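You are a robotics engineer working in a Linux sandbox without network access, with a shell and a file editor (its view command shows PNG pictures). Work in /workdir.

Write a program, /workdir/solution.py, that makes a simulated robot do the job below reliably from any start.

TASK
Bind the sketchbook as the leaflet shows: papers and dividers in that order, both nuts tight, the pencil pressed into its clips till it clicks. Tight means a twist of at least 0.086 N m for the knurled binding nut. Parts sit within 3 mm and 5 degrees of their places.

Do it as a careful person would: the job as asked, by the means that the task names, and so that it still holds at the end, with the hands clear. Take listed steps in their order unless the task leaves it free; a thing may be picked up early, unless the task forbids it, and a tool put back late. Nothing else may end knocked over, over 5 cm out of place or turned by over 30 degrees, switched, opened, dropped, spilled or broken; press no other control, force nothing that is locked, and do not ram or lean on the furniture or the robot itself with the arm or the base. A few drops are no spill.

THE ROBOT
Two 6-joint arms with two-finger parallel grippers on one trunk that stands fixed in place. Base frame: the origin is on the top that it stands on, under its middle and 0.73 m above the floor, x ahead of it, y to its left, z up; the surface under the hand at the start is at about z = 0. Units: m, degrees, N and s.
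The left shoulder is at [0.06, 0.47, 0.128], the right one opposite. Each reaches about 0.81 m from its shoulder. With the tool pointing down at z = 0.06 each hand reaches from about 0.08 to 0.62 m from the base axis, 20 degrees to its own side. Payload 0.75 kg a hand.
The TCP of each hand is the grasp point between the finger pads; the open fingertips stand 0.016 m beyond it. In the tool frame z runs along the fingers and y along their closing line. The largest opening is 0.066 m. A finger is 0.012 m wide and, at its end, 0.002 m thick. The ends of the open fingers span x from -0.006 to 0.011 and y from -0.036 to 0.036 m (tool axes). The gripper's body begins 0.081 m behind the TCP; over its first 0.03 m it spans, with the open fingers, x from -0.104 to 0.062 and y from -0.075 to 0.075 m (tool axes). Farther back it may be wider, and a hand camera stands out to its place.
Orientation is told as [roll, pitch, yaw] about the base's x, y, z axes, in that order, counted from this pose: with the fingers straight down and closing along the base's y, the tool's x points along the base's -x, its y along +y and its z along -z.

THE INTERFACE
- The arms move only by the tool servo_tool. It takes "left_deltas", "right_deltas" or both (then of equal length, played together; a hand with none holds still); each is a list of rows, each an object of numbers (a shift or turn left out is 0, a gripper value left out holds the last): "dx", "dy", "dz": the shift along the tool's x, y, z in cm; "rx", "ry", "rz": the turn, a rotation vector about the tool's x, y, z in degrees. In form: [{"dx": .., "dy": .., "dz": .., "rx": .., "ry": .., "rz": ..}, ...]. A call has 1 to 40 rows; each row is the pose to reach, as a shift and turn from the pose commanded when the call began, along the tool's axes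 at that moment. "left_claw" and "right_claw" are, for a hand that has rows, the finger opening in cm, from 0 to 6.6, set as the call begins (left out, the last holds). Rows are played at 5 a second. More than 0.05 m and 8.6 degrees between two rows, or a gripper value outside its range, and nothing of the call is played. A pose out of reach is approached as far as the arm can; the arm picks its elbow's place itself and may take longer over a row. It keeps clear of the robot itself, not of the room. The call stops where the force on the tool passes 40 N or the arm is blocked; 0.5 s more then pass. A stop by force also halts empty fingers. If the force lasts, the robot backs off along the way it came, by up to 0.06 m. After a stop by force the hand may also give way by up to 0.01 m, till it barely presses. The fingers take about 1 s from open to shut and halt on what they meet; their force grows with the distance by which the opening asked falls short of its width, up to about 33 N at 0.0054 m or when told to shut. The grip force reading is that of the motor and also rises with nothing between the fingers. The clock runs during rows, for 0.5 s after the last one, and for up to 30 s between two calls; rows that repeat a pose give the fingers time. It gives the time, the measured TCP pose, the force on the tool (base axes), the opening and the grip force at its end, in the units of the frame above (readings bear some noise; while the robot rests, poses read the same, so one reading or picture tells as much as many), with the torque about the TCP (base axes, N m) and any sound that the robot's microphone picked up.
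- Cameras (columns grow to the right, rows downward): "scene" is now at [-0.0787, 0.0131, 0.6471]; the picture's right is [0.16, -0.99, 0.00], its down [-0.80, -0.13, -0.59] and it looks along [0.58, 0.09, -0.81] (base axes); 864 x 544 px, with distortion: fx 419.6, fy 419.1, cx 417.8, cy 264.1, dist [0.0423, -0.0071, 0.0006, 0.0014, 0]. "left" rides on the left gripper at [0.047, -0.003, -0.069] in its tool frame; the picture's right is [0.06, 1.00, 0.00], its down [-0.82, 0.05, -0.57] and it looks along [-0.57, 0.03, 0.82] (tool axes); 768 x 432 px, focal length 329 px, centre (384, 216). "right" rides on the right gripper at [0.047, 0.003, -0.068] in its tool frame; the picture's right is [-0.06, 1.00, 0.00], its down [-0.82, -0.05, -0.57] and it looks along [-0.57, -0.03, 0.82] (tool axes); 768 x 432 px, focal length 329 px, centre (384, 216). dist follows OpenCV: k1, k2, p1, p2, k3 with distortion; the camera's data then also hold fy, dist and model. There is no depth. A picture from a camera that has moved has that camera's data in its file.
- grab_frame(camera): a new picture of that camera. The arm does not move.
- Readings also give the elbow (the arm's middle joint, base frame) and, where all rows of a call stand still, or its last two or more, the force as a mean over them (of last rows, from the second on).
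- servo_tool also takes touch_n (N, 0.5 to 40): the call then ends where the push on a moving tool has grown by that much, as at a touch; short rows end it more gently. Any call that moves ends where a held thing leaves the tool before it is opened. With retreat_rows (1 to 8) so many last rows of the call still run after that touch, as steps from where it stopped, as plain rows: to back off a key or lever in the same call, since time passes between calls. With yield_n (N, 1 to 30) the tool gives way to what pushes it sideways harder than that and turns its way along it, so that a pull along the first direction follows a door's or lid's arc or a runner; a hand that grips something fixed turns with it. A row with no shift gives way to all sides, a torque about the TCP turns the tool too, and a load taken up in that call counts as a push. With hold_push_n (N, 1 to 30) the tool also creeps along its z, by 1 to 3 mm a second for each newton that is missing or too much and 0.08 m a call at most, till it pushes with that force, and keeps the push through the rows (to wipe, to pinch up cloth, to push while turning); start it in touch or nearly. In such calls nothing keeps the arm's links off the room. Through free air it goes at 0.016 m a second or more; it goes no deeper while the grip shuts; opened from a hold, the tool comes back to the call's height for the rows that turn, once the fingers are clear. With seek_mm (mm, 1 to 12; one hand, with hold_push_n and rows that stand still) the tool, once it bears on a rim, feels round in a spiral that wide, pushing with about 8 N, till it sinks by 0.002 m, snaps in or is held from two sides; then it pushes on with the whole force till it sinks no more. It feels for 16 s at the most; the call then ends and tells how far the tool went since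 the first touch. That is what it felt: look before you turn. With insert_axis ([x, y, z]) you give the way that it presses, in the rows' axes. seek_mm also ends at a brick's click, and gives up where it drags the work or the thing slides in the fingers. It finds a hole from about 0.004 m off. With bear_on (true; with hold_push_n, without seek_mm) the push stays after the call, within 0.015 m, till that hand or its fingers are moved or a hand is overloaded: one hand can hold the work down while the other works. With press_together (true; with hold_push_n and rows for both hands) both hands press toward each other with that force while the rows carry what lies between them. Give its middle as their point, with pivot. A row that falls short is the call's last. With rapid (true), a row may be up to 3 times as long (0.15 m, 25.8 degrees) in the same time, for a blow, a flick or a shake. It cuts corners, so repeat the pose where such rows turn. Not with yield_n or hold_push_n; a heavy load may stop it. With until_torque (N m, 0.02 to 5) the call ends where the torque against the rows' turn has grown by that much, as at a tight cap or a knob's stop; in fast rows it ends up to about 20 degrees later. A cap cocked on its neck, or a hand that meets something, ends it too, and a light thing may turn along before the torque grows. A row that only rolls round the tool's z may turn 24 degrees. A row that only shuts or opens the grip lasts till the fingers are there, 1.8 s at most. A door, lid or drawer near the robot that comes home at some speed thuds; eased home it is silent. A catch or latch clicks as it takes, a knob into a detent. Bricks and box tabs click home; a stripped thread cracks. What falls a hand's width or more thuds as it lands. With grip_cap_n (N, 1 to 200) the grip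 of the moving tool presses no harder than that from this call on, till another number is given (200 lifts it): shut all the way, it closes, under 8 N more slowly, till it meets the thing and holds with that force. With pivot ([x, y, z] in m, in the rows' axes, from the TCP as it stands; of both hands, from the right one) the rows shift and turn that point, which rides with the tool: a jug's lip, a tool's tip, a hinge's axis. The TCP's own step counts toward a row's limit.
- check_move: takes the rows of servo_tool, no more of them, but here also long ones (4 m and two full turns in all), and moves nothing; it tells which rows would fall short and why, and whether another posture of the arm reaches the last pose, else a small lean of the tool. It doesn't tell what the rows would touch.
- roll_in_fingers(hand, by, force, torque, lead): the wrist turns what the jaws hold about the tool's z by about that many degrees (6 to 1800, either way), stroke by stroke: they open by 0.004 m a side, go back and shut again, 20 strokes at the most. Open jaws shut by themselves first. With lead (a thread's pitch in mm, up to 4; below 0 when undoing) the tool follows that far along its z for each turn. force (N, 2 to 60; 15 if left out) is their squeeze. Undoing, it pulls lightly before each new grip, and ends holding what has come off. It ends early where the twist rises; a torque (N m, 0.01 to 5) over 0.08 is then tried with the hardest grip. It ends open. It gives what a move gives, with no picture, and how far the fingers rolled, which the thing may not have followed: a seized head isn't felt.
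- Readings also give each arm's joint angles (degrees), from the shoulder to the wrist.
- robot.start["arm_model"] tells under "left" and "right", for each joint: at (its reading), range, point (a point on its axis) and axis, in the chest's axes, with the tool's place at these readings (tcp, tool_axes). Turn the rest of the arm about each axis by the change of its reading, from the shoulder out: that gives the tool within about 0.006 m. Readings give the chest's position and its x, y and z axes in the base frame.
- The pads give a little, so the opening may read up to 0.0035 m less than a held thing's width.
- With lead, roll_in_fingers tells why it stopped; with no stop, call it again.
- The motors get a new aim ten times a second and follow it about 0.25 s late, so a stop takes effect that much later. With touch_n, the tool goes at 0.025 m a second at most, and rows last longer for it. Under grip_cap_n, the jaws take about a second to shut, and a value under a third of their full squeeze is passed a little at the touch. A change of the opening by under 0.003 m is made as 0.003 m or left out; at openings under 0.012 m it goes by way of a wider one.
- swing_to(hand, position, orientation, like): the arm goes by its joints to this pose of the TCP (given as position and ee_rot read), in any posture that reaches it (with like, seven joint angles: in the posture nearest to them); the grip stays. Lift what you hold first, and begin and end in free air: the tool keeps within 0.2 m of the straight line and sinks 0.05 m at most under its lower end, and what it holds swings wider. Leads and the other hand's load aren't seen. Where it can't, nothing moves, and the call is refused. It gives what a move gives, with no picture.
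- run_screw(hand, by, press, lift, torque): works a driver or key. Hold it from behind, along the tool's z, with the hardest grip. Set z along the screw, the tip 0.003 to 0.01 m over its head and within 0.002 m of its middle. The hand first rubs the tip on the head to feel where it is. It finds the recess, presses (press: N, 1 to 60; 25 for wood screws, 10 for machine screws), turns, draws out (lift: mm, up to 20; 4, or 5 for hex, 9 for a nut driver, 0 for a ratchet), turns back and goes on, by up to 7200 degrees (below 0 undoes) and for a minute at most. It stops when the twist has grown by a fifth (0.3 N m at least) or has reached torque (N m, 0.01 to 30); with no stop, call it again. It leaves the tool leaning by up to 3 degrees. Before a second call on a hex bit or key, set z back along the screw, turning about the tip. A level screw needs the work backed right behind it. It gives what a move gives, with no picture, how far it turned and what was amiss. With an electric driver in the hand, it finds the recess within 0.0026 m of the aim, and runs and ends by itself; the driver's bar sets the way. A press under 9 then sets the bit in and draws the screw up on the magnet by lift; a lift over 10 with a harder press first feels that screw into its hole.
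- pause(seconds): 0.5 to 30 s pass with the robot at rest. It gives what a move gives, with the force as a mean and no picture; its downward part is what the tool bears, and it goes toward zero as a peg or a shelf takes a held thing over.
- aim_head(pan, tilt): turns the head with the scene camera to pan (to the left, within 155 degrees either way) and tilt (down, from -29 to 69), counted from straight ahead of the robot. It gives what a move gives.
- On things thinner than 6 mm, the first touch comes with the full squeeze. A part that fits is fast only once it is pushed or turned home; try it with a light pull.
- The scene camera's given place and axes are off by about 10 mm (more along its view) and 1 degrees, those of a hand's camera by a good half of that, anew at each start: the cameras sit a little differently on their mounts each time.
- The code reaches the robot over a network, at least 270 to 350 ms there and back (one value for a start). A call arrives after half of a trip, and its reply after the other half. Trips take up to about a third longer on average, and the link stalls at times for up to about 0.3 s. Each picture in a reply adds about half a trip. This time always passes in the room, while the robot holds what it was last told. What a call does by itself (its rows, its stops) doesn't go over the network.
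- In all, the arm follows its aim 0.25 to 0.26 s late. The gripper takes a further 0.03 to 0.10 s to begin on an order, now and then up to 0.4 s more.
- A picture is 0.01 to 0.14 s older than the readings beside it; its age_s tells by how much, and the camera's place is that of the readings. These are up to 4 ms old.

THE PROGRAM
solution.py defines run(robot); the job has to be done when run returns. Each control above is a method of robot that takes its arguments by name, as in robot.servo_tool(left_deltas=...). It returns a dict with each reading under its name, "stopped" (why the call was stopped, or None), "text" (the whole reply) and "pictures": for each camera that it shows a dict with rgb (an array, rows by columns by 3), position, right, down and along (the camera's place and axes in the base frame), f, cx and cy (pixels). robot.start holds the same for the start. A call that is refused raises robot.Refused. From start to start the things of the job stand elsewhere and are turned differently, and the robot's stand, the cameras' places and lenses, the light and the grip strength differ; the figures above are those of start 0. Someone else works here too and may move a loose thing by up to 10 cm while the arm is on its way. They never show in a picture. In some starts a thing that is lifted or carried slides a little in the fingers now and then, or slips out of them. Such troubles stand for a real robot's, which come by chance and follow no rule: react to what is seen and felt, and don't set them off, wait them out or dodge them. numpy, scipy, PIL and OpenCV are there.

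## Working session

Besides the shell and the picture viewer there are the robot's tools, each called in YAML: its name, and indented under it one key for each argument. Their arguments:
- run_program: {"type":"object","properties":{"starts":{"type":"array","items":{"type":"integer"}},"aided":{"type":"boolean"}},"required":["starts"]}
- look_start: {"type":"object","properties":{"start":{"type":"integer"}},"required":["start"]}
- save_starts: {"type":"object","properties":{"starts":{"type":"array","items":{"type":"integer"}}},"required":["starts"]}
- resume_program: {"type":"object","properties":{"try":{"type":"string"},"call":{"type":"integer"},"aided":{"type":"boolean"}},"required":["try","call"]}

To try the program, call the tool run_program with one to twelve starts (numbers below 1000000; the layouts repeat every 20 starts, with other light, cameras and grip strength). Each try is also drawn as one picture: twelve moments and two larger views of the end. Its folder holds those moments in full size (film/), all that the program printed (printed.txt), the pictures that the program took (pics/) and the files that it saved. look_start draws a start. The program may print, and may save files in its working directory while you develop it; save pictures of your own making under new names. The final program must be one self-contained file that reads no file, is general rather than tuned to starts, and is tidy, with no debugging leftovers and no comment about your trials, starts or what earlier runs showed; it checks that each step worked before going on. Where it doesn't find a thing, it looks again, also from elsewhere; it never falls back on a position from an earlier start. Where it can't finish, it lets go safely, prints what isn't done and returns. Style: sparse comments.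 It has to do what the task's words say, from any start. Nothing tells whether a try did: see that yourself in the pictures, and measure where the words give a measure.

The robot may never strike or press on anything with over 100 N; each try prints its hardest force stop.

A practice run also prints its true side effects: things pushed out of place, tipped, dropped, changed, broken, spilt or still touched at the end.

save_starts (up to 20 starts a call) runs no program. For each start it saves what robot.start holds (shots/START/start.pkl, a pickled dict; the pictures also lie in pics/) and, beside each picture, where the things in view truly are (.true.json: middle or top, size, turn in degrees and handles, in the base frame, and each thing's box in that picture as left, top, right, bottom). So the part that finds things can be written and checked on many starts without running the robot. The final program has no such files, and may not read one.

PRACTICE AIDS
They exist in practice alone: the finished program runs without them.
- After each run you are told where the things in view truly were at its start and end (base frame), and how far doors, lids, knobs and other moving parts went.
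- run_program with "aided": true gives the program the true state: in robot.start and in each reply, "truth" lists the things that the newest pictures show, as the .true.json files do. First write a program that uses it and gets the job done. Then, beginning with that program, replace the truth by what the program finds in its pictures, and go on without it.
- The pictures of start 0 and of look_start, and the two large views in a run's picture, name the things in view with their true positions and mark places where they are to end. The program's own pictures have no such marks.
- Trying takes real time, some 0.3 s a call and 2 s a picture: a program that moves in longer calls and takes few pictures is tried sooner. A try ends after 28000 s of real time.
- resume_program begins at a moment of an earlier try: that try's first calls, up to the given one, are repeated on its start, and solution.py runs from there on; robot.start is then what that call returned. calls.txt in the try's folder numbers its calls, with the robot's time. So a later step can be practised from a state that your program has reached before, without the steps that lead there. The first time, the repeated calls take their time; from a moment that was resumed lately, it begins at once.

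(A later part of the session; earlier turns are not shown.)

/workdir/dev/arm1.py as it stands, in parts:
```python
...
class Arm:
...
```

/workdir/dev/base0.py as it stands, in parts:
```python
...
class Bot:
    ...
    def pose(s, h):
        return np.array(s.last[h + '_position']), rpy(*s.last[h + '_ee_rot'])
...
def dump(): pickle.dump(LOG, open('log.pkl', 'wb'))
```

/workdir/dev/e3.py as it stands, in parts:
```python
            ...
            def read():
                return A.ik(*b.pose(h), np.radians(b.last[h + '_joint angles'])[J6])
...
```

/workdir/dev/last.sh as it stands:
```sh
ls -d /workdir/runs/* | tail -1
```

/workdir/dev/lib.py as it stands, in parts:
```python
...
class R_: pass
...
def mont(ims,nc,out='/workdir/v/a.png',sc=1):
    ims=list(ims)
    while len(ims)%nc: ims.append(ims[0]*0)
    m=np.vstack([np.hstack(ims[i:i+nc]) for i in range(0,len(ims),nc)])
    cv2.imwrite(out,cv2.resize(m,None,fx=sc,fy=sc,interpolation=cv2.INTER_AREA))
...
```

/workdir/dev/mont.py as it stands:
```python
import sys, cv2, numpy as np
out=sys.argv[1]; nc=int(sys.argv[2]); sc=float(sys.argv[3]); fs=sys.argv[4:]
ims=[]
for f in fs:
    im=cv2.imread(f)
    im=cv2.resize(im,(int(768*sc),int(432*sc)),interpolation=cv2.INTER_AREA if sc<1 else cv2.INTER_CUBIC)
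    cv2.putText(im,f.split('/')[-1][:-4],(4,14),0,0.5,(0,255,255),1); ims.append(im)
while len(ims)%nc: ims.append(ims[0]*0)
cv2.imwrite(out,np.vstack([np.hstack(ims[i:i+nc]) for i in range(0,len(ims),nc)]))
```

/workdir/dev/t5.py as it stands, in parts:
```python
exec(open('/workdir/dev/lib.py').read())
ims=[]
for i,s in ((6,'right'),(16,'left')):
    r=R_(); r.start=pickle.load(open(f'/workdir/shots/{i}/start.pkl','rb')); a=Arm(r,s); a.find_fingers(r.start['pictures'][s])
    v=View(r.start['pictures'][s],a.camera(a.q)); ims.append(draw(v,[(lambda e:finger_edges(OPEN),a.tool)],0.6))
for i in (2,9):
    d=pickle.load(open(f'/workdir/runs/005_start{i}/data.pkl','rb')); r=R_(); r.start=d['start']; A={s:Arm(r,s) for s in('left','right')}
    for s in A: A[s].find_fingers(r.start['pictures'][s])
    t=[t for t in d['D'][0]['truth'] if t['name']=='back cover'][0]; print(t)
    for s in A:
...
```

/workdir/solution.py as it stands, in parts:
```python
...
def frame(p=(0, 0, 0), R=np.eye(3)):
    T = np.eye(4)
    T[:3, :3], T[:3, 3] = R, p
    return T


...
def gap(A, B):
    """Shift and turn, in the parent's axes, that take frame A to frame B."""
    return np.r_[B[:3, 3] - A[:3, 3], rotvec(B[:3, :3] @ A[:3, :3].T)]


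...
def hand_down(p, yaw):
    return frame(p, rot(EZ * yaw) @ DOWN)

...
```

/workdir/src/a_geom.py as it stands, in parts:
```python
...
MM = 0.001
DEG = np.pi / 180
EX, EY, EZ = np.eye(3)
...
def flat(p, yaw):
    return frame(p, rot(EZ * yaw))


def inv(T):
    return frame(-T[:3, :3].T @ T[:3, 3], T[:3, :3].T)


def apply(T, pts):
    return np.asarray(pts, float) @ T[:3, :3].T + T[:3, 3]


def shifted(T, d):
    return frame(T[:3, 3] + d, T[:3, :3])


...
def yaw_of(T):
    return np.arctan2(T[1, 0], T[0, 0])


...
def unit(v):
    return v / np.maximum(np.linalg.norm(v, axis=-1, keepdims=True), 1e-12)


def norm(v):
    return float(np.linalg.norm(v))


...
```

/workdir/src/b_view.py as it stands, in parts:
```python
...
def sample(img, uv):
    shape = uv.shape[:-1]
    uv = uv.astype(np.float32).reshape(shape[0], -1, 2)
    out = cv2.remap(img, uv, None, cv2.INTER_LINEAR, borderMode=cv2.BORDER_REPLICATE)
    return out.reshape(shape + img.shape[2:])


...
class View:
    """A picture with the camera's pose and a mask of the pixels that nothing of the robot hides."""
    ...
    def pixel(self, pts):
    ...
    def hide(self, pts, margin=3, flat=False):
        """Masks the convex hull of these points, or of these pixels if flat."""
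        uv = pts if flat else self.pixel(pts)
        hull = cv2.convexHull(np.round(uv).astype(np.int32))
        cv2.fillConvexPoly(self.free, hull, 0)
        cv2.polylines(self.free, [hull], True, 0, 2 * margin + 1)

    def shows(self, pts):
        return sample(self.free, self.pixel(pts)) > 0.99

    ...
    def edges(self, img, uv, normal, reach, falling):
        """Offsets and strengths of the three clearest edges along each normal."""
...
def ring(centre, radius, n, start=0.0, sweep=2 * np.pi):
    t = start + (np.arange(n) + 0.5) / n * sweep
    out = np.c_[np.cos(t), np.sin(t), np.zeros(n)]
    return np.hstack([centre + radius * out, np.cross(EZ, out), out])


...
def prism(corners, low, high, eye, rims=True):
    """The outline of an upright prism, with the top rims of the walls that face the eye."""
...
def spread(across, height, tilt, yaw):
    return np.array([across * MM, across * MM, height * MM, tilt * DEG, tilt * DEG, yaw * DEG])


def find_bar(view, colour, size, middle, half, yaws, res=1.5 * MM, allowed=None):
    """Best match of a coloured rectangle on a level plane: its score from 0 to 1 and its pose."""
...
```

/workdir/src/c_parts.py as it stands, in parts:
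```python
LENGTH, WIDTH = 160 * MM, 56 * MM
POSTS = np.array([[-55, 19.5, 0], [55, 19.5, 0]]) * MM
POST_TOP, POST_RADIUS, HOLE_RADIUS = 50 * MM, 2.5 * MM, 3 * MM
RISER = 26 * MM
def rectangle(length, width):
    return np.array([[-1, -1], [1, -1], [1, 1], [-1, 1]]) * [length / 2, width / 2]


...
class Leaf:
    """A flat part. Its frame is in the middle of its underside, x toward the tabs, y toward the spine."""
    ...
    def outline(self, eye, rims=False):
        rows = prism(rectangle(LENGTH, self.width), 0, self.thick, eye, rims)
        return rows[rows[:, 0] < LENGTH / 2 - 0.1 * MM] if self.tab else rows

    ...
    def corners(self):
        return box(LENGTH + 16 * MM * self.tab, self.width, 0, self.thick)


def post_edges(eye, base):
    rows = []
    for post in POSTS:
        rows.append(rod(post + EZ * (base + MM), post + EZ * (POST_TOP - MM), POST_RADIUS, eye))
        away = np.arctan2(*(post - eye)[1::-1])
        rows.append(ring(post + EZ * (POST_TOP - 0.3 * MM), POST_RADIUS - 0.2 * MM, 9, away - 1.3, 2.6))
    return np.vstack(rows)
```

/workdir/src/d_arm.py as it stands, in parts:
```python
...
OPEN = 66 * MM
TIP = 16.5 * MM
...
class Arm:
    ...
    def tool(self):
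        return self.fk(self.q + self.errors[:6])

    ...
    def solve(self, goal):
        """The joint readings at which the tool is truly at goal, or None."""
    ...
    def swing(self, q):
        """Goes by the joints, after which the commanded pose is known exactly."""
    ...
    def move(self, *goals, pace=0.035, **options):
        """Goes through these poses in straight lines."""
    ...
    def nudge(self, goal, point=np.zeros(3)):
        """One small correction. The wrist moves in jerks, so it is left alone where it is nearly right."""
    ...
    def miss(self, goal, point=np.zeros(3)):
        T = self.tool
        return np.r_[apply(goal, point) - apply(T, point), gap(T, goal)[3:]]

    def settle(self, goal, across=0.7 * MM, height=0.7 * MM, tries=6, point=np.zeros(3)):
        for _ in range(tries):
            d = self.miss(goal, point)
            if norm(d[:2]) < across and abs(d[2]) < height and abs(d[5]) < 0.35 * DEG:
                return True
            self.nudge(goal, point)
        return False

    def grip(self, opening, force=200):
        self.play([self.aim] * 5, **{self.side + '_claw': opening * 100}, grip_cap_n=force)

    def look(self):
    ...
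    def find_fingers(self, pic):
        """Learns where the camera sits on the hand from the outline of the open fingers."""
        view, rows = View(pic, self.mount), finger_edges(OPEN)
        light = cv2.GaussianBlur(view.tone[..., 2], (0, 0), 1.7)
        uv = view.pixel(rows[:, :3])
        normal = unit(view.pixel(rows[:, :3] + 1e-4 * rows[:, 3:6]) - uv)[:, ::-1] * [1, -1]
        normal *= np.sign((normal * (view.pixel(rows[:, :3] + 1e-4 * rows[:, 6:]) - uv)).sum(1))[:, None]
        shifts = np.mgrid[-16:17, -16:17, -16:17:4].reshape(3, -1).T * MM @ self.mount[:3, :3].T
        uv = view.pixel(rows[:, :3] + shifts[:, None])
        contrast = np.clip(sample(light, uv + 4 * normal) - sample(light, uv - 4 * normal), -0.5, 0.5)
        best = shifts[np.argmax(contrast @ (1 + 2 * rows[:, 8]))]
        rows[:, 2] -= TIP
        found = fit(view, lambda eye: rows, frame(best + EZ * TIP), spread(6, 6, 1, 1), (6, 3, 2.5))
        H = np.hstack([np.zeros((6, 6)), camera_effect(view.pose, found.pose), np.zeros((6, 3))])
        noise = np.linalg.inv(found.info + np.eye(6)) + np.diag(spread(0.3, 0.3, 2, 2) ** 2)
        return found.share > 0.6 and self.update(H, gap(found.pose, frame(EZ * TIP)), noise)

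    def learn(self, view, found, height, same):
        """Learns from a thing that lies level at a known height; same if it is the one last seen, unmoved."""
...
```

View /workdir/v/a.png

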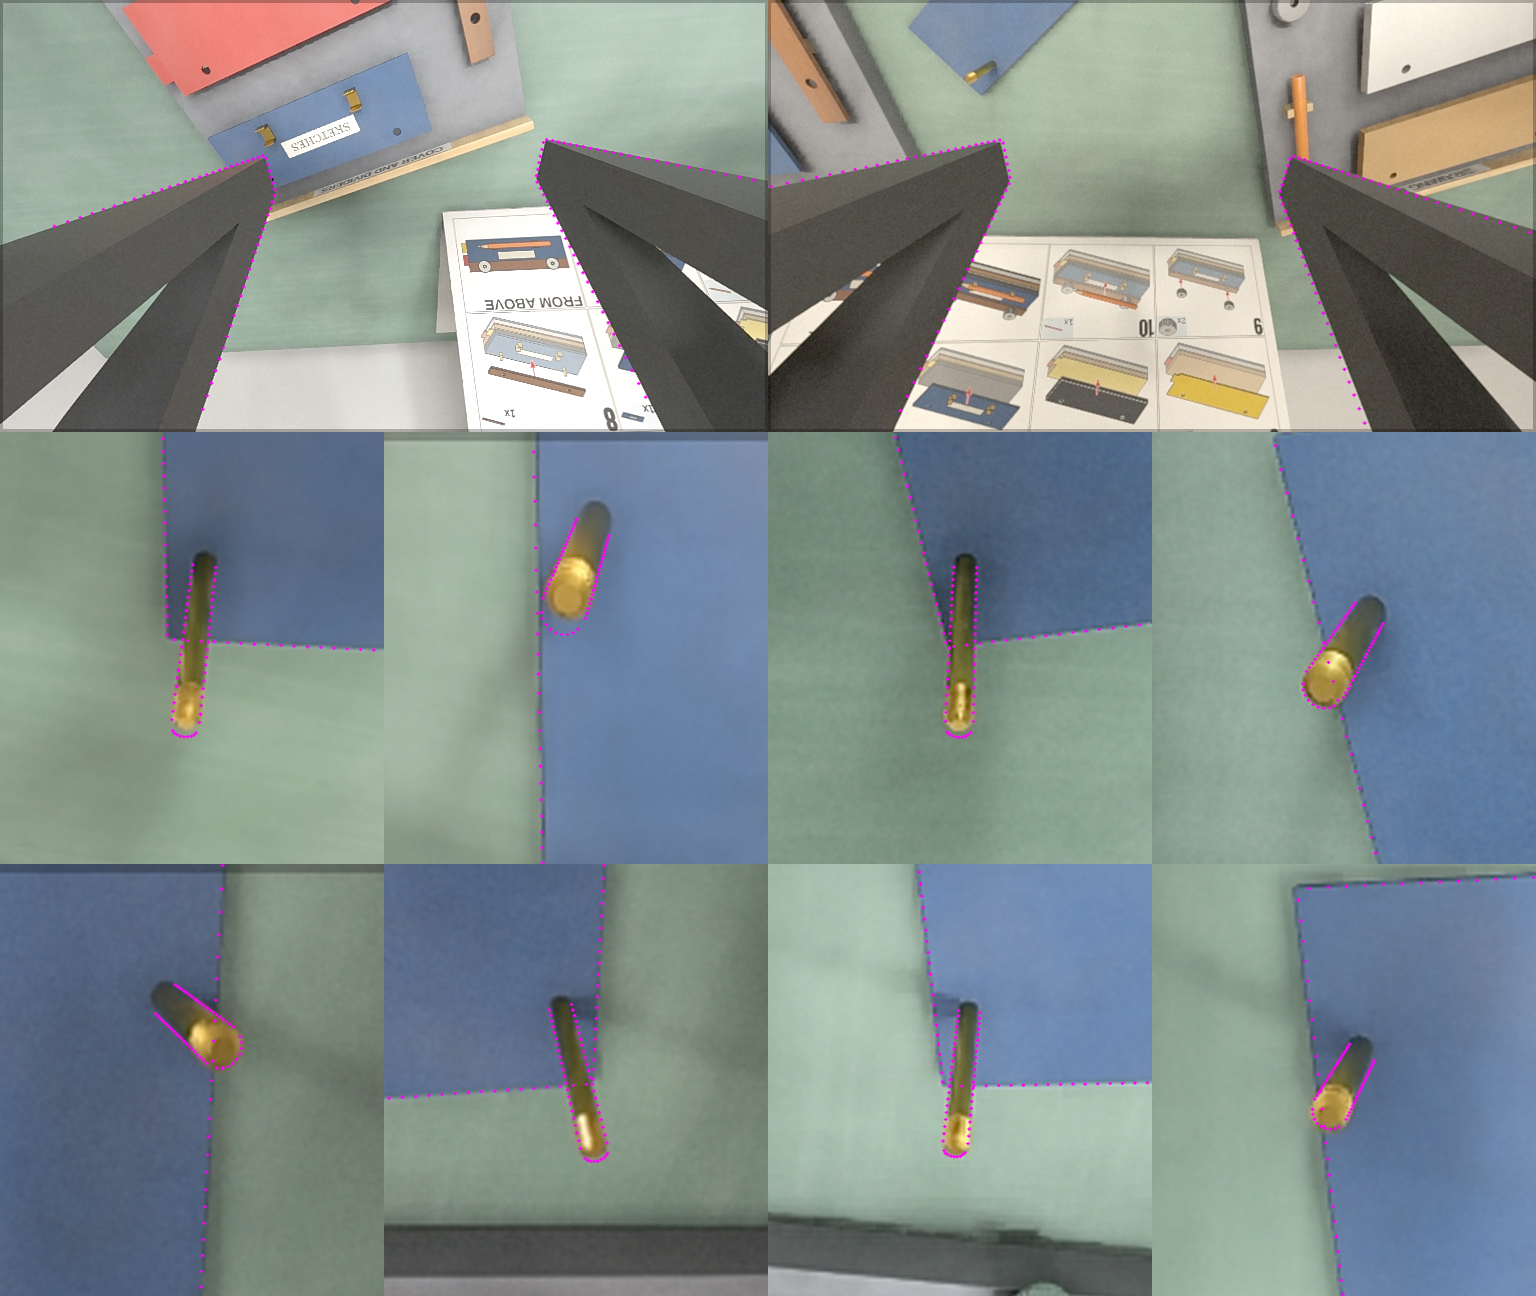

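```bash
cd /workdir; cat > dev/t6.py <<'EOF'
exec(open('/workdir/dev/lib.py').read())
def resid(view,rows,pose,reach=2.5):
    rows=rows[view.shows(apply(pose,rows[:,:3]))] if len(rows) else rows
    if len(rows)<2: return np.zeros(0)
    pts=apply(pose,rows[:,:3]); uv=view.pixel(pts)
    normal=unit(view.pixel(pts+1e-4*rows[:,3:6]@pose[:3,:3].T)-uv)[:,::-1]*[1,-1]
    out=view.pixel(pts+1e-4*rows[:,6:9]@pose[:3,:3].T)-uv
    normal*=np.where((normal*out).sum(1)<0,-1,1)[:,None]
    o,s=view.edges(view.rgb,uv,normal,reach,False)
    return o[s[:,0]>2,0]
V=[]
for i in (1,2,4,9):
    d=pickle.load(open(f'/workdir/runs/005_start{i}/data.pkl','rb')); r=R_(); r.start=d['start']; A={s:Arm(r,s) for s in('left','right')}
    for s in A: A[s].find_fingers(r.start['pictures'][s])
    t=[t for t in d['D'][0]['truth'] if t['name']=='back cover'][0]
    for s in A:
        for x in [x for x in d['D'] if x['tag']=='back cover' and x['side']==s][:6]:
            a=A[s]; th=0.003
            r.grab_frame=lambda camera:dict(pictures={s:x['pic']}); a.q=x['q']; v=a.look()
            L=Leaf('','blue',th,1); T0=flat([*t['centre'][:2],0],t['yaw']*DEG)
            sc,T=find_bar(v,'blue',(0.16,0.056),T0[:3,3]+EZ*th,(0.03,0.03),yaw_of(T0)+np.arange(-9,10,3)*DEG); T=shifted(T,-EZ*th)
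            sp=spread(10,10,4,4)
            f=fit(v,L.outline,T,sp,(20,12,6),'blue'); f=fit(v,lambda e:np.vstack([L.outline(e),post_edges(e,th)]),f.pose,sp,(8,6,3.5,2.5,2.5),prior=T)
            v.maps={}; v.tone=None; V.append([v,f.pose])
def model(e,top,rr,rt,th,py=19.5,px=55):
    P=np.array([[-px,py,0],[px,py,0]])*MM
    o=prism(rectangle(.16,.056),0.003-th*MM,0.003,e,False)
    low=np.vstack([rod(p+EZ*.004,p+EZ*.036,rr*MM,e) for p in P]); hi=np.vstack([rod(p+EZ*.039,p+EZ*.048,rr*MM,e) for p in P])
    tips=[ring(p+EZ*top*MM,rt*MM,9,np.arctan2(*(p-e)[1::-1])-0.9,1.8) for p in P]
    tips.sort(key=lambda t:norm(t[0,:3]-e))
    return [o[np.abs(o[:,6])>.5],o[np.abs(o[:,6])<.5],low,hi]+tips
for g in [(49.7,2.5,2.3,3),(49,2.5,2.3,3),(48.5,2.5,2.3,3),(48,2.5,2.3,3),(49,2.4,2.3,3),(49,2.4,2.3,2),(49,2.4,2.3,3,19),(49,2.4,2.3,3,20),(49,2.4,2.3,3,19.5,54.5),(49,2.4,2.3,3,19.5,55.5)]:
    R=[[] for _ in range(6)]; sh=[]
    for it in V:
        v,T=it
        f=fit(v,lambda e:np.vstack(model(e,*g)),T,spread(10,10,4,4),(3.5,2.5,2.5)); sh.append(f.share)
        for k,rows in enumerate(model(apply(inv(f.pose),v.eye),*g)): R[k]+=list(resid(v,rows,f.pose))
    print(g,'share %.3f'%np.mean(sh),'med',np.array([np.median(r) for r in R]),'mad',np.array([np.median(np.abs(r-np.median(r))) for r in R]))
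EOF
python3 dev/t6.py
```

```text
(49.7, 2.5, 2.3, 3) share 0.900 med [ 0.07  0.02 -0.14 -0.32  0.02 -0.89] mad [0.14 0.15 0.18 0.52 0.28 0.64]
(49, 2.5, 2.3, 3) share 0.913 med [ 0.06  0.01 -0.12 -0.27  0.02 -0.27] mad [0.12 0.15 0.17 0.47 0.34 0.33]
(48.5, 2.5, 2.3, 3) share 0.918 med [ 0.04  0.   -0.13 -0.25 -0.   -0.11] mad [0.1  0.15 0.16 0.4  0.31 0.37]
(48, 2.5, 2.3, 3) share 0.909 med [ 0.01  0.   -0.14 -0.24 -0.02  0.07] mad [0.09 0.15 0.15 0.42 0.26 0.45]
(49, 2.4, 2.3, 3) share 0.916 med [ 0.06  0.    0.04 -0.14  0.04 -0.28] mad [0.13 0.15 0.15 0.51 0.36 0.34]
(49, 2.4, 2.3, 2) share 0.915 med [ 0.05  0.01  0.03 -0.14  0.06 -0.29] mad [0.13 0.17 0.16 0.54 0.37 0.37]
(49, 2.4, 2.3, 3, 19) share 0.899 med [ 0.05  0.02  0.01 -0.27  0.04 -0.34] mad [0.18 0.18 0.26 0.61 0.28 0.38]
(49, 2.4, 2.3, 3, 20) share 0.911 med [ 0.1  -0.02  0.06 -0.04  0.05 -0.31] mad [0.13 0.15 0.16 0.48 0.39 0.35]
(49, 2.4, 2.3, 3, 19.5, 54.5) share 0.918 med [-0.03 -0.03  0.03 -0.07 -0.03  0.02] mad [0.13 0.17 0.18 0.45 0.32 0.38]
(49, 2.4, 2.3, 3, 19.5, 55.5) share 0.888 med [ 0.14  0.02  0.03 -0.25  0.06 -0.73] mad [0.19 0.17 0.22 0.63 0.35 0.63]
```

```bash
cd /workdir; python3 - <<'EOF'
s=open('src/c_parts.py').read()
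s=s.replace("rod(post + EZ * (base + MM), post + EZ * (POST_TOP - MM), POST_RADIUS, eye)","rod(post + EZ * (base + MM), post + EZ * (POST_TOP - 2 * MM), POST_RADIUS, eye)")
s=s.replace("ring(post + EZ * (POST_TOP - 0.3 * MM), POST_RADIUS - 0.2 * MM, 9, away - 1.3, 2.6)","ring(post + EZ * (POST_TOP - 1.2 * MM), POST_RADIUS - 0.1 * MM, 9, away - 1.3, 2.6)")
s=s.replace("50 * MM, 2.5 * MM, 3 * MM","50 * MM, 2.45 * MM, 3 * MM")
s+='''

def stands_out(view, spots, radius):
    """How much the colour at these spots differs from that round them, on average."""
    spots = spots[view.shows(spots)]
    if not len(spots):
        return 0.0
    inner, outer = (sample(view.tone, view.pixel(spots[:, None] + ring(0, k * radius, 10)[:, :3])) for k in (0.5, 1.9))
    return float(np.linalg.norm(inner - np.median(outer, 1, keepdims=True), axis=2).mean())


def fit_leaf(view, leaf, guess, room, shape=None):
    rough = fit(view, leaf.outline, guess, room, (20, 12, 6), leaf.colour)
    return fit(view, shape or leaf.shape, rough.pose, room, (6, 3.5, 2.5, 2.5), prior=guess)


def find_leaf(view, leaf, near, half, turn):
    """The best match for a leaf that lies level at the height of near, within half and turn of it."""
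    yaws = yaw_of(near) + np.arange(-turn, turn + 1, 3) * DEG
    score, top = find_bar(view, leaf.colour, (LENGTH, leaf.width), near[:3, 3] + EZ * leaf.thick, (half, half), yaws)
    return score, shifted(top, -EZ * leaf.thick)


class Book:
    """The back cover and what is stacked on it."""

    def __init__(self):
        self.leaves = [Leaf('back cover', 'blue', 3 * MM, 20)]
        self.pose = None

    @property
    def height(self):
        return sum(leaf.thick for leaf in self.leaves)

    def seat(self, leaf):
        """Where a leaf lies, or is to lie, in the book's frame."""
        below = self.leaves[:self.leaves.index(leaf)] if leaf in self.leaves else self.leaves
        return frame(POSTS[0] - leaf.holes[0] + EZ * sum(other.thick for other in below))

    @property
    def top(self):
        return [leaf for leaf in self.leaves if leaf.width == WIDTH][-1]

    def posts(self, eye):
        return post_edges(eye, self.height)

    def shape(self, eye):
        seat = self.seat(self.top)[:3, 3]
        return np.vstack([self.top.outline(eye - seat, True) + np.r_[seat, np.zeros(6)], self.posts(eye)])

    def fit(self, view, guess, room):
        seat = self.seat(self.top)
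        rough = fit(view, self.top.outline, guess @ seat, room, (20, 12, 6), self.top.colour)
        return fit(view, self.shape, rough.pose @ inv(seat), room, (9, 6, 3.5, 2.5, 2.5), prior=guess)
'''
open('src/c_parts.py','w').write(s)
s=open('src/d_arm.py').read()
s=s.replace("np.mgrid[-16:17, -16:17, -16:17:4]","np.mgrid[-16:17, -16:17, -20:21:4]")
open('src/d_arm.py','w').write(s)
EOF
cat > dev/x1.py <<'EOF'
import pickle
U6=np.r_[[1e3]*3,[1/DEG]*3]
np.set_printoptions(precision=2, suppress=True, linewidth=200)
SAVE=[]
def keep(tag,view,**k):
    SAVE.append(dict(tag=tag,rgb=view.rgb.astype(np.uint8),pose=view.pose,free=view.free.astype(np.uint8),f=view.focal,c=view.centre,**k))
def level(T,z): return flat([*T[:2,3],z],yaw_of(T))
def grasp(T,flip,along,depth):
    return T@flat([0,0,0],np.pi*flip)@hand_down([along,0,TIP-depth],0)
def run(robot):
    try: job(robot)
    finally: pickle.dump(SAVE,open('views.pkl','wb'))
def job(robot):
    L,R=Arm(robot,'left'),Arm(robot,'right')
    for a in (L,R):
        print(a.find_fingers(robot.start['pictures'][a.side]))
        a.swing(a.solve(hand_down([0.33,0.5 if a is L else -0.5,0.22],0)))
    robot.aim_head(pan=0,tilt=55)
    TR={t['name']:t for t in robot.grab_frame(camera='scene')['truth']}
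    def truth(n): t=TR[n]; return flat([*t['centre'][:2],t['foot_top_z'][0]],t['yaw']*DEG)
    book=Book(); book.pose=truth('back cover')
    def see_book(a,same,half=0.03):
        v=a.look(); seat=book.seat(book.top)
        sc,T=find_leaf(v,book.top,book.pose@seat,half,9)
        f=book.fit(v,T@inv(seat),spread(10,10,4,4)); p0=f.pose
        ok=a.learn(v,f,0,same); g=gap(book.pose,f.pose)
        print('book %.2f %.2f'%(sc,f.share),ok,gap(level(p0,0),p0)[2:5]*U6[2:5],g*U6,a.errors[:12]*np.r_[[1/DEG]*6,U6])
        keep('book',v,T=f.pose,n=len(book.leaves)); book.pose=level(f.pose,0)
    a=L if book.pose[1,3]>0 else R
    dest=flat([0.235,0.015,0],-90*DEG)
    flip=[f for f in (0,1) if all(a.solve(grasp(T,f,0,0)) is not None for T in (book.pose,dest))]
    flip=min(flip,key=lambda f:max(abs(a.solve(grasp(T,f,0,0))[5]) for T in (book.pose,dest)))
    a.move(grasp(book.pose,flip,-0.02,-0.075)); see_book(a,False)
    a.move(grasp(book.pose,flip,0,-0.015)); see_book(a,True)
    G=grasp(book.pose,flip,0,0); a.move(shifted(G,EZ*0.003),pace=0.01); a.settle(G,1*MM,0.5*MM); print('at',a.miss(G)*U6)
    a.grip(0,20); print('opening',a.opening,a.reply[a.side+'_grasp_force'])
    G2=grasp(dest,flip,0,0)
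    a.move(shifted(G,EZ*0.025),shifted(G2,EZ*0.025),shifted(G2,EZ*0.002),pace=0.02); a.settle(G2,2*MM,0.5*MM)
    a.grip(OPEN); a.move(shifted(G2,EZ*0.08)); book.pose=dest
    home={L:hand_down([0.3,0.3,0.15],-90*DEG),R:hand_down([0.3,-0.3,0.15],90*DEG)}
    a.move(home[a])
    for a in (R,L):
        fl=int(a is R)
        for k,(al,yw,h) in enumerate([(-0.05,0,0.10),(-0.02,35,0.065),(-0.02,-35,0.065),(0,0,0.065)]):
            a.move(book.pose@flat([0,0,0],yw*DEG)@grasp(np.eye(4),fl,al,-h)); see_book(a,k>0)
        a.move(home[a])
    parts=[(L,'white paper block',Leaf('white','white',8*MM,20)),(R,'red divider card',Leaf('red','red',2*MM,8,tab=True)),(L,'brown paper block',Leaf('brown','brown',8*MM,20)),(R,'yellow divider card',Leaf('yellow','yellow',2*MM,8,tab=True)),(L,'black paper block',Leaf('black','black',8*MM,20)),(R,'front cover',Leaf('front','blue',3*MM,20)),(R,'walnut spine strip',Leaf('strip','walnut',4*MM,20,16*MM))]
    for a,nm,leaf in parts:
        leaf.pose=truth(nm)@frame([-0.004*leaf.tab,0,0]); flip=int(a is R); depth=1*MM
        if leaf.width<WIDTH: leaf.pose=leaf.pose@flat([0,0,0],np.pi)
        for k,h in enumerate((0.06,0.018)):
            G=grasp(leaf.pose,flip,-0.022,depth); a.move(shifted(G,EZ*h)); v=a.look()
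            sc,T=find_leaf(v,leaf,leaf.pose,0.03,9); f=fit_leaf(v,leaf,T,spread(10,1.5,1,4))
            print(nm,'%.2f %.2f'%(sc,f.share),gap(leaf.pose,f.pose)*U6); keep('pick',v,T=f.pose,leaf=leaf.name); leaf.pose=level(f.pose,RISER)
        G=grasp(leaf.pose,flip,-0.022,depth); a.move(shifted(G,EZ*0.002),pace=0.01); a.settle(G,1*MM,0.5*MM); print('at',a.miss(G)*U6)
        a.grip(0,leaf.squeeze); print('opening',a.opening,a.reply[a.side+'_grasp_force'])
        held=inv(G)@leaf.pose; a.move(shifted(G,EZ*0.05))
        def over(z,y=0): return book.pose@frame([0,19.5*MM-leaf.holes[0,1]+y,POST_TOP+z])@inv(held)
        def inhand():
            nonlocal held
            v=a.look(); f=fit_leaf(v,leaf,a.tool@held,spread(3,3,3,3)); print('  held %.2f'%f.share,gap(a.tool@held,f.pose)*U6,gap(inv(G)@leaf.pose,inv(a.tool)@f.pose)*U6)
            held=inv(a.tool)@f.pose; keep('held',v,T=f.pose,leaf=leaf.name); return v,f
        for k,z in enumerate((0.02,0.006)):
            a.move(over(z,-0.028)); v,f=inhand(); v.hide(apply(f.pose,leaf.corners()))
            b=book.fit(v,book.pose,spread(10,1,0.7,4)); c=fit(v,book.posts,b.pose,spread(1,0.3,0.2,0.6),(3.5,2.5,2.5))
            print('  book %.2f %.2f'%(b.share,c.share),gap(book.pose,b.pose)*U6,gap(b.pose,c.pose)*U6); keep('posts',v,T=c.pose,n=len(book.leaves))
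            book.pose=c.pose
        mid=apply(held,leaf.holes.mean(0))
        a.move(over(0.005),pace=0.01)
        for z in (0.004,0.0015):
            n=robot_calls(a); ok=a.settle(over(z),0.4*MM,0.7*MM,8,mid); print('  settle',ok,a.miss(over(z),mid)*U6,'%.1f'%(robot_calls(a)-n))
        for z in (0,-0.0015,-0.003,-0.005):
            a.nudge(over(z),mid); print('  down',z,a.miss(over(z),mid)*U6)
        inhand()
        end=book.height+depth+0.001-POST_TOP
        if end<-0.008: a.move(over(end+0.002),pace=0.008)
        a.settle(over(end),2*MM,0.7*MM,3,mid); print('  end',a.miss(over(end),mid)*U6); inhand()
        a.grip(min(OPEN,leaf.width+0.01)); a.move(over(0.02)); a.grip(OPEN); book.leaves.append(leaf); see_book(a,False)
        a.move(home[a]); print('trim',a.trim/DEG)
def robot_calls(a): return a.reply['time_s']
EOF
cat src/*.py dev/x1.py > solution.py
```

```text
(no output)
```

run_program:
  starts: [2]
  aided: true

```text
start 2: the program crashed; ended at 103 s after 63 calls; force stops 0; side effects: book white is still touched; picture: runs/008_start2/film.png
truly, at the start (base frame, m): back cover middle [0.319, -0.018, 0.025], turned -166.0 degrees; white paper block middle [0.344, 0.305, 0.03], turned -90.0 degrees; red divider card middle [0.32, -0.248, 0.027], turned -95.0 degrees; brown paper block middle [0.431, 0.305, 0.03], turned -90.0 degrees; yellow divider card middle [0.233, -0.24, 0.027], turned -95.0 degrees; black paper block middle [0.257, 0.305, 0.03], turned -90.0 degrees; front cover middle [0.407, -0.256, 0.033], turned -95.0 degrees; walnut spine strip middle [0.332, -0.124, 0.028], turned -5.0 degrees; knurled binding nut middle [0.245, 0.18, 0.025], turned -90.0 degrees; knurled binding nut middle [0.3,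 0.18, 0.025], turned -90.0 degrees; orange pocket pencil middle [0.405, 0.18, 0.029], turned 0.0 degrees; cover parts board middle [0.328, -0.22, 0.016], turned -95.0 degrees; paper parts board middle [0.35, 0.275, 0.016], turned -90.0 degrees; leaflet middle [0.618, -0.011, 0.133], turned -90.0 degrees
truly, at the end (base frame, m): back cover middle [0.24, 0.011, 0.025], turned -90.0 degrees; white paper block middle [0.238, 0.011, 0.032], turned -90.0 degrees; red divider card middle [0.32, -0.248, 0.027], turned -95.0 degrees; brown paper block middle [0.431, 0.305, 0.03], turned -90.0 degrees; yellow divider card middle [0.233, -0.24, 0.027], turned -95.0 degrees; black paper block middle [0.257, 0.305, 0.03], turned -90.0 degrees; front cover middle [0.407, -0.256, 0.033], turned -95.0 degrees; walnut spine strip middle [0.332, -0.124, 0.028], turned -5.0 degrees; knurled binding nut middle [0.245, 0.18, 0.025], turned -90.0 degrees; knurled binding nut middle [0.3, 0.18, 0.025], turned -90.0 degrees; orange pocket pencil middle [0.405, 0.18, 0.029], turned 0.0 degrees; cover parts board middle [0.328, -0.22, 0.016], turned -95.0 degrees; paper parts board middle [0.35, 0.275, 0.016], turned -90.0 degrees; leaflet middle [0.618, -0.011, 0.133], turned -90.0 degrees
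 -0.18 -0.22] [-0.33  0.31 -0.45  1.64  0.05  2.4   3.89 -4.99  7.27 -0.08 -0.08  0.11]
book 0.87 0.93 True [ 2.48 -1.83  3.93] [ 7.33  7.74  0.77  0.    0.1  -1.67] [ 0.18  0.01  0.01 -4.14  0.08 -0.01 -1.68 -1.96  6.25  0.12  0.2   0.14]
book 0.92 0.90 True [1.74 0.25 0.01] [ 2.75 -1.14  0.4   0.14  0.03  1.5 ] [-0.22  0.24 -0.08 -3.8   0.01  0.96 -1.94 -2.27  6.25 -0.12  0.4   0.22]
book 0.92 0.84 True [-0.76 -0.54  0.28] [ 4.76  2.17 -0.47 -0.14  0.26  0.79] [-0.52  0.14 -0.   -4.29  0.16  1.42 -1.57 -2.27  6.34 -0.22  0.12 -0.01]
book 0.92 0.95 True [ 0.18 -0.11  0.2 ] [-0.5   0.05  0.11 -0.1   0.17 -0.08] [-0.4   0.15 -0.01 -4.35  0.14  1.65 -1.6  -2.27  6.34 -0.22  0.12 -0.02]
white paper block 0.89 1.00 [ 5.11 15.1   0.    0.24  0.3   1.24]
white paper block 0.77 1.00 [-0.28 -1.   -0.08  0.3   0.34 -0.05]
at [-0.82 -0.04  0.48  0.05 -0.11  0.02]
opening 0.0552 17.8
  held 1.00 [-0.24 -1.32 -0.21  0.3   0.24 -0.51] [-1.31 -0.27  0.21  0.23  0.31  0.51]
  book 1.00 1.00 [ 0.25 -0.23  0.23  0.13 -0.15 -0.12] [ 0.    0.01  0.02  0.01 -0.01  0.01]
  held 1.00 [ 0.   -0.   -0.   -0.   -0.06  0.  ] [-1.31 -0.27  0.22  0.17  0.3   0.51]
  book 0.86 0.86 [-0.37  0.08  0.03  0.07  0.18 -0.01] [-0.01 -0.    0.01 -0.01  0.01  0.  ]
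  settle True [ 0.12 -0.18 -0.18 -0.09 -0.12  0.14] 5.1
  settle True [-0.35 -0.19 -0.52  0.1  -0.14  0.28] 1.0
  down 0 [-0.64  0.16 -0.74  0.14 -0.12 -0.21]
  down -0.0015 [-0.44  0.16 -1.01  0.04 -0.13 -0.21]
  down -0.003 [-0.48  0.23 -2.52  0.05 -0.12 -0.31]
  down -0.005 [-0.7   0.7  -2.51  0.35  0.06 -0.16]
  held 1.00 [ 0.37  0.24  1.24  0.49 -2.82  0.4 ] [-1.09  0.11 -1.02 -2.67  0.72  0.13]
Traceback (most recent call last):
  File "solution.py", line 623, in run
    try: job(robot)
         ~~~^^^^^^^
  File "solution.py", line 688, in job
    if end<-0.008: a.move(over(end+0.002),pace=0.008)
                   ~~~~~~^^^^^^^^^^^^^^^^^^^^^^^^^^^^
  File "solution.py", line 524, in move
    self.play(aims, **options)
    ~~~~~~~~~^^^^^^^^^^^^^^^^^
  File "solution.py", line 507, in play
    raise Trouble(f'the {self.side} arm was stopped: {self.reply["stopped"]}')
<run_path>.Trouble: the left arm was stopped: stopped in row 7 (left hand): the held thing left the tool; the commanded pose is now the measured one
```

```bash
cd /workdir; head -120 $(sh dev/last.sh)/printed.txt
```

```text
True
True
book 0.89 0.77 True [ 0.22 -0.75 -0.93] [ 1.15  3.11  0.05 -0.02 -0.02  3.27] [-0.05 -0.   -0.02  1.1  -0.19 -0.01  3.6  -4.77  7.14  0.13  0.08  0.07]
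book 0.91 0.98 True [ 1.15 -0.3  -0.28] [-0.95 -0.51  0.55 -0.2  -0.02 -3.06] [-0.34  0.26 -0.37  1.82 -0.14  2.79  4.12 -5.2   7.17 -0.14 -0.26  0.  ]
at [-0.16 -0.27  0.26 -0.2  -0.14 -0.05]
opening 0.0552 17.9
book 0.88 0.91 True [-0.42  0.29  0.43] [ 3.86  0.65 -0.19  0.11  0.08  0.58] [-0.32  0.34 -0.58  1.56 -0.26  2.79  4.17 -4.73  7.2   0.17 -0.3  -0.02]
book 0.93 0.92 True [ 0.18  0.26 -0.57] [-1.05 -1.26  0.09  0.09 -0.21  0.  ] [-0.33  0.33 -0.54  1.59 -0.01  2.57  3.94 -5.04  7.16 -0.02 -0.17  0.05]
book 0.91 0.91 True [ 0.67 -0.04 -0.47] [-1.01 -0.57  0.33 -0.04 -0.38  0.44] [-0.36  0.32 -0.45  1.63  0.01  2.23  3.92 -5.    7.26 -0.07 -0.11  0.07]
book 0.89 0.97 True [-0.04  0.18 -0.24] [ 0.21 -0.16 -0.03  0.16 -0.18 -0.22] [-0.33  0.31 -0.45  1.64  0.05  2.4   3.89 -4.99  7.27 -0.08 -0.08  0.11]
book 0.87 0.93 True [ 2.48 -1.83  3.93] [ 7.33  7.74  0.77  0.    0.1  -1.67] [ 0.18  0.01  0.01 -4.14  0.08 -0.01 -1.68 -1.96  6.25  0.12  0.2   0.14]
book 0.92 0.90 True [1.74 0.25 0.01] [ 2.75 -1.14  0.4   0.14  0.03  1.5 ] [-0.22  0.24 -0.08 -3.8   0.01  0.96 -1.94 -2.27  6.25 -0.12  0.4   0.22]
book 0.92 0.84 True [-0.76 -0.54  0.28] [ 4.76  2.17 -0.47 -0.14  0.26  0.79] [-0.52  0.14 -0.   -4.29  0.16  1.42 -1.57 -2.27  6.34 -0.22  0.12 -0.01]
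book 0.92 0.95 True [ 0.18 -0.11  0.2 ] [-0.5   0.05  0.11 -0.1   0.17 -0.08] [-0.4   0.15 -0.01 -4.35  0.14  1.65 -1.6  -2.27  6.34 -0.22  0.12 -0.02]
white paper block 0.89 1.00 [ 5.11 15.1   0.    0.24  0.3   1.24]
white paper block 0.77 1.00 [-0.28 -1.   -0.08  0.3   0.34 -0.05]
at [-0.82 -0.04  0.48  0.05 -0.11  0.02]
opening 0.0552 17.8
  held 1.00 [-0.24 -1.32 -0.21  0.3   0.24 -0.51] [-1.31 -0.27  0.21  0.23  0.31  0.51]
  book 1.00 1.00 [ 0.25 -0.23  0.23  0.13 -0.15 -0.12] [ 0.    0.01  0.02  0.01 -0.01  0.01]
  held 1.00 [ 0.   -0.   -0.   -0.   -0.06  0.  ] [-1.31 -0.27  0.22  0.17  0.3   0.51]
  book 0.86 0.86 [-0.37  0.08  0.03  0.07  0.18 -0.01] [-0.01 -0.    0.01 -0.01  0.01  0.  ]
  settle True [ 0.12 -0.18 -0.18 -0.09 -0.12  0.14] 5.1
  settle True [-0.35 -0.19 -0.52  0.1  -0.14  0.28] 1.0
  down 0 [-0.64  0.16 -0.74  0.14 -0.12 -0.21]
  down -0.0015 [-0.44  0.16 -1.01  0.04 -0.13 -0.21]
  down -0.003 [-0.48  0.23 -2.52  0.05 -0.12 -0.31]
  down -0.005 [-0.7   0.7  -2.51  0.35  0.06 -0.16]
  held 1.00 [ 0.37  0.24  1.24  0.49 -2.82  0.4 ] [-1.09  0.11 -1.02 -2.67  0.72  0.13]
Traceback (most recent call last):
  File "solution.py", line 623, in run
    try: job(robot)
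         ~~~^^^^^^^
  File "solution.py", line 688, in job
    if end<-0.008: a.move(over(end+0.002),pace=0.008)
                   ~~~~~~^^^^^^^^^^^^^^^^^^^^^^^^^^^^
  File "solution.py", line 524, in move
    self.play(aims, **options)
    ~~~~~~~~~^^^^^^^^^^^^^^^^^
  File "solution.py", line 507, in play
    raise Trouble(f'the {self.side} arm was stopped: {self.reply["stopped"]}')
<run_path>.Trouble: the left arm was stopped: stopped in row 7 (left hand): the held thing left the tool; the commanded pose is now the measured one
```

```bash
cd /workdir; ls runs/008_start2/pics | tail -12; python3 dev/mont.py v/a.png 2 1 $(ls runs/008_start2/pics/*left.png | tail -4)
```

```text
042_left.json
042_left.png
046_left.json
046_left.png
048_left.json
048_left.png
061_left.json
061_left.png
063_left.json
063_left.png
077_left.json
077_left.png
```

View /workdir/v/a.png

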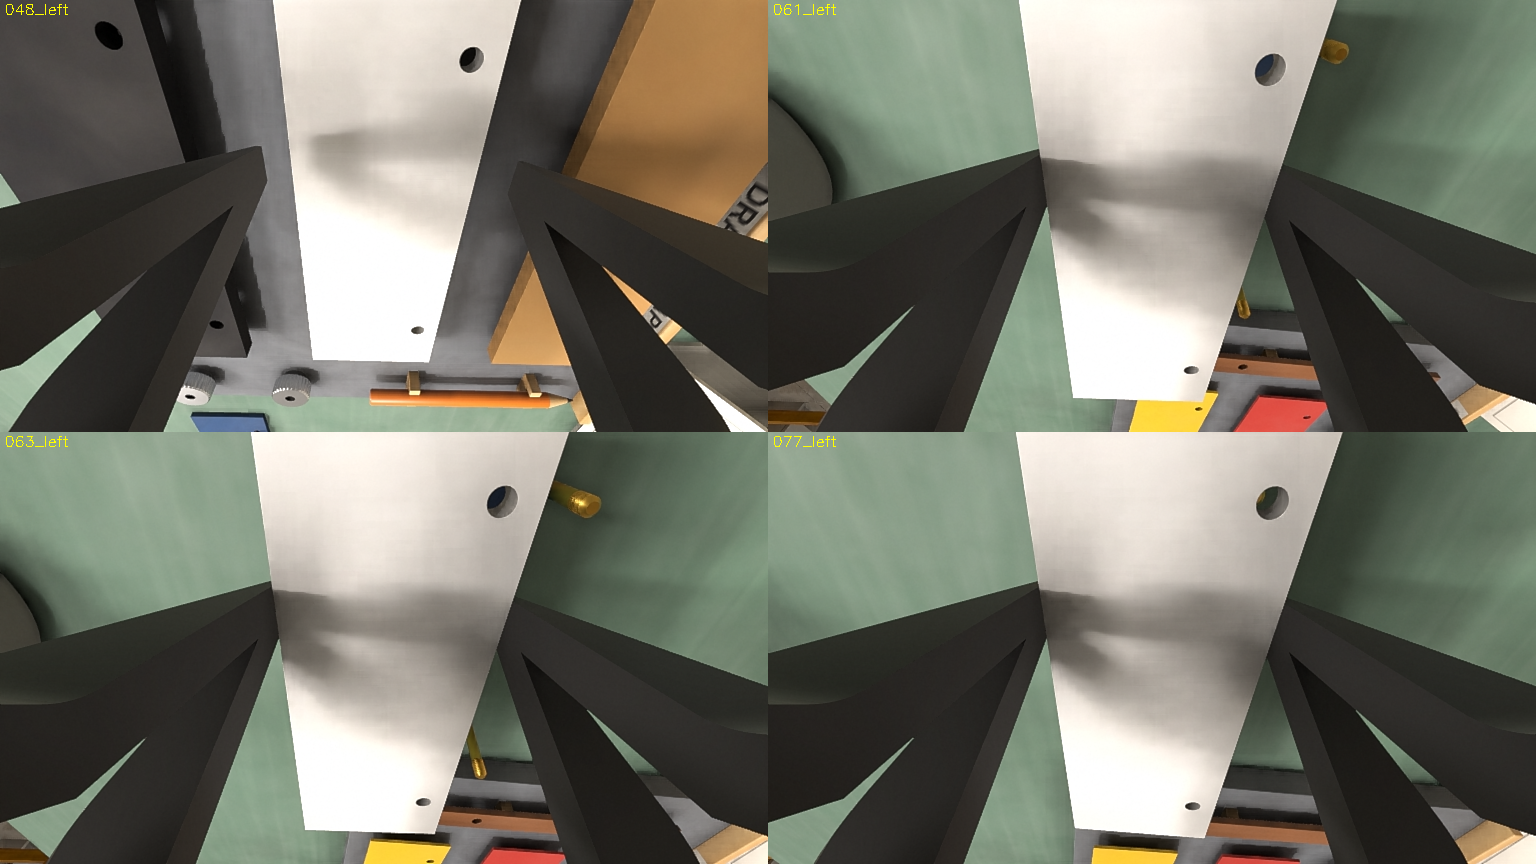

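View /workdir/runs/008_start2/film.png

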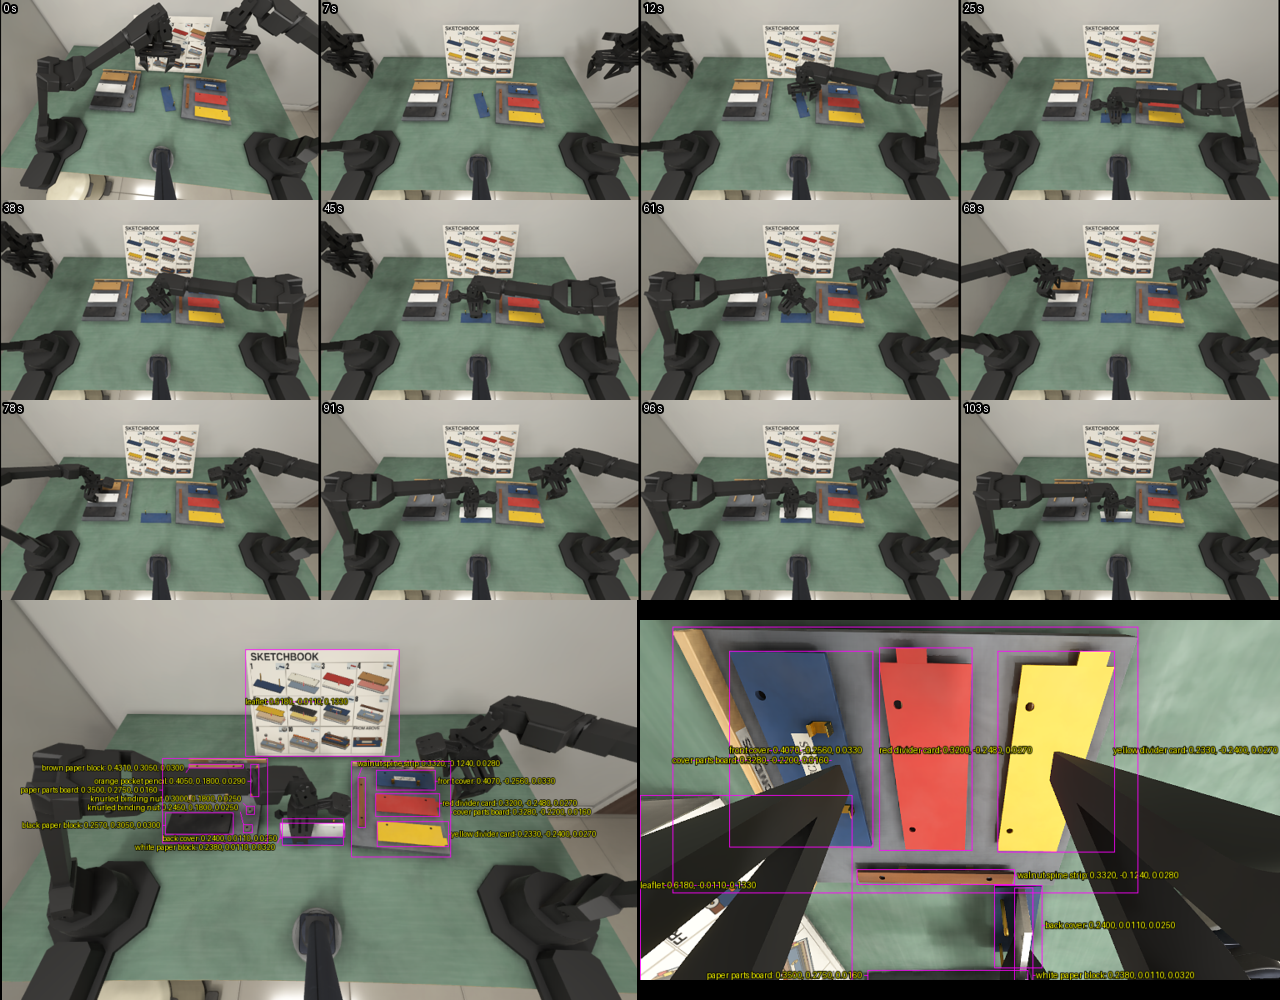

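```bash
cd /workdir; cat >> dev/lib.py <<'EOF'
def unkeep(d):
    v=View(dict(rgb=d['rgb'],f=d['f'][0],fy=d['f'][1],cx=d['c'][0]+.5,cy=d['c'][1]+.5,dist=d.get('dist',np.zeros(5))),d['pose']); v.free=d['free'].astype('f4'); return v
def crop(v,items,at,scale=6,size=(384,384),gamma=0.75):
    u=np.round(v.pixel(at)).astype(int); w,h=size[0]//scale,size[1]//scale; x0,y0=u[0]-w//2,u[1]-h//2
    im=(np.clip(v.rgb[:,:,::-1]/255.,0,1)**gamma*255).astype(np.uint8); im=cv2.copyMakeBorder(im,400,400,400,400,0)
    x0=np.clip(x0,-399,v.rgb.shape[1]+399-w); y0=np.clip(y0,-399,v.rgb.shape[0]+399-h)
    im=cv2.resize(im[y0+400:y0+400+h,x0+400:x0+400+w],size,interpolation=cv2.INTER_CUBIC)
    for k,(shape,T) in enumerate(items):
        r=shape(apply(inv(T),v.eye)); uv=(v.pixel(apply(T,r[:,:3]))-[x0,y0]+0.5)*np.array(size)/[w,h]-0.5
        for p in uv: cv2.circle(im,tuple(np.round(p*4).astype(int)),5,[(255,0,255),(0,0,255),(255,255,0)][k%3],-1,cv2.LINE_AA,2)
    return im
def last(): return sorted(glob.glob('/workdir/runs/*'))[-1]
EOF
cat > dev/t7.py <<'EOF'
exec(open('/workdir/dev/lib.py').read())
S=pickle.load(open(last()+'/views.pkl','rb')); W=Leaf('w','white',8*MM,1); B=Book()
p=[d for d in S if d['tag']=='posts'][-1]; h=[d for d in S if d['tag']=='held']
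ims=[]
v=unkeep(p)
for k in (0,1): ims.append(crop(v,[(B.posts,p['T'])],apply(p['T'],POSTS[k]+EZ*0.046)))
for k in (0,1): ims.append(crop(v,[(W.shape,h[1]['T'])],apply(h[1]['T'],POSTS[k]+EZ*0.008)))
v=unkeep(h[-1]); T=h[-1]['T']
ims.append(crop(v,[],apply(T,POSTS[0]+EZ*0.008),10))
ims.append(crop(v,[(lambda e:np.vstack([ring(POSTS[0],0.003,30),ring(POSTS[0]+EZ*.008,0.003,30)]),T),(lambda e:ring(POSTS[0]+EZ*0.05,0.002,20),p['T'])],apply(T,POSTS[0]+EZ*0.008),10))
print(apply(inv(p['T'])@T,POSTS)*1e3)
mont(ims,3)
EOF
python3 dev/t7.py
```

```text
[[-55.63  20.98  49.79]
 [ 54.37  22.04  49.6 ]]
```

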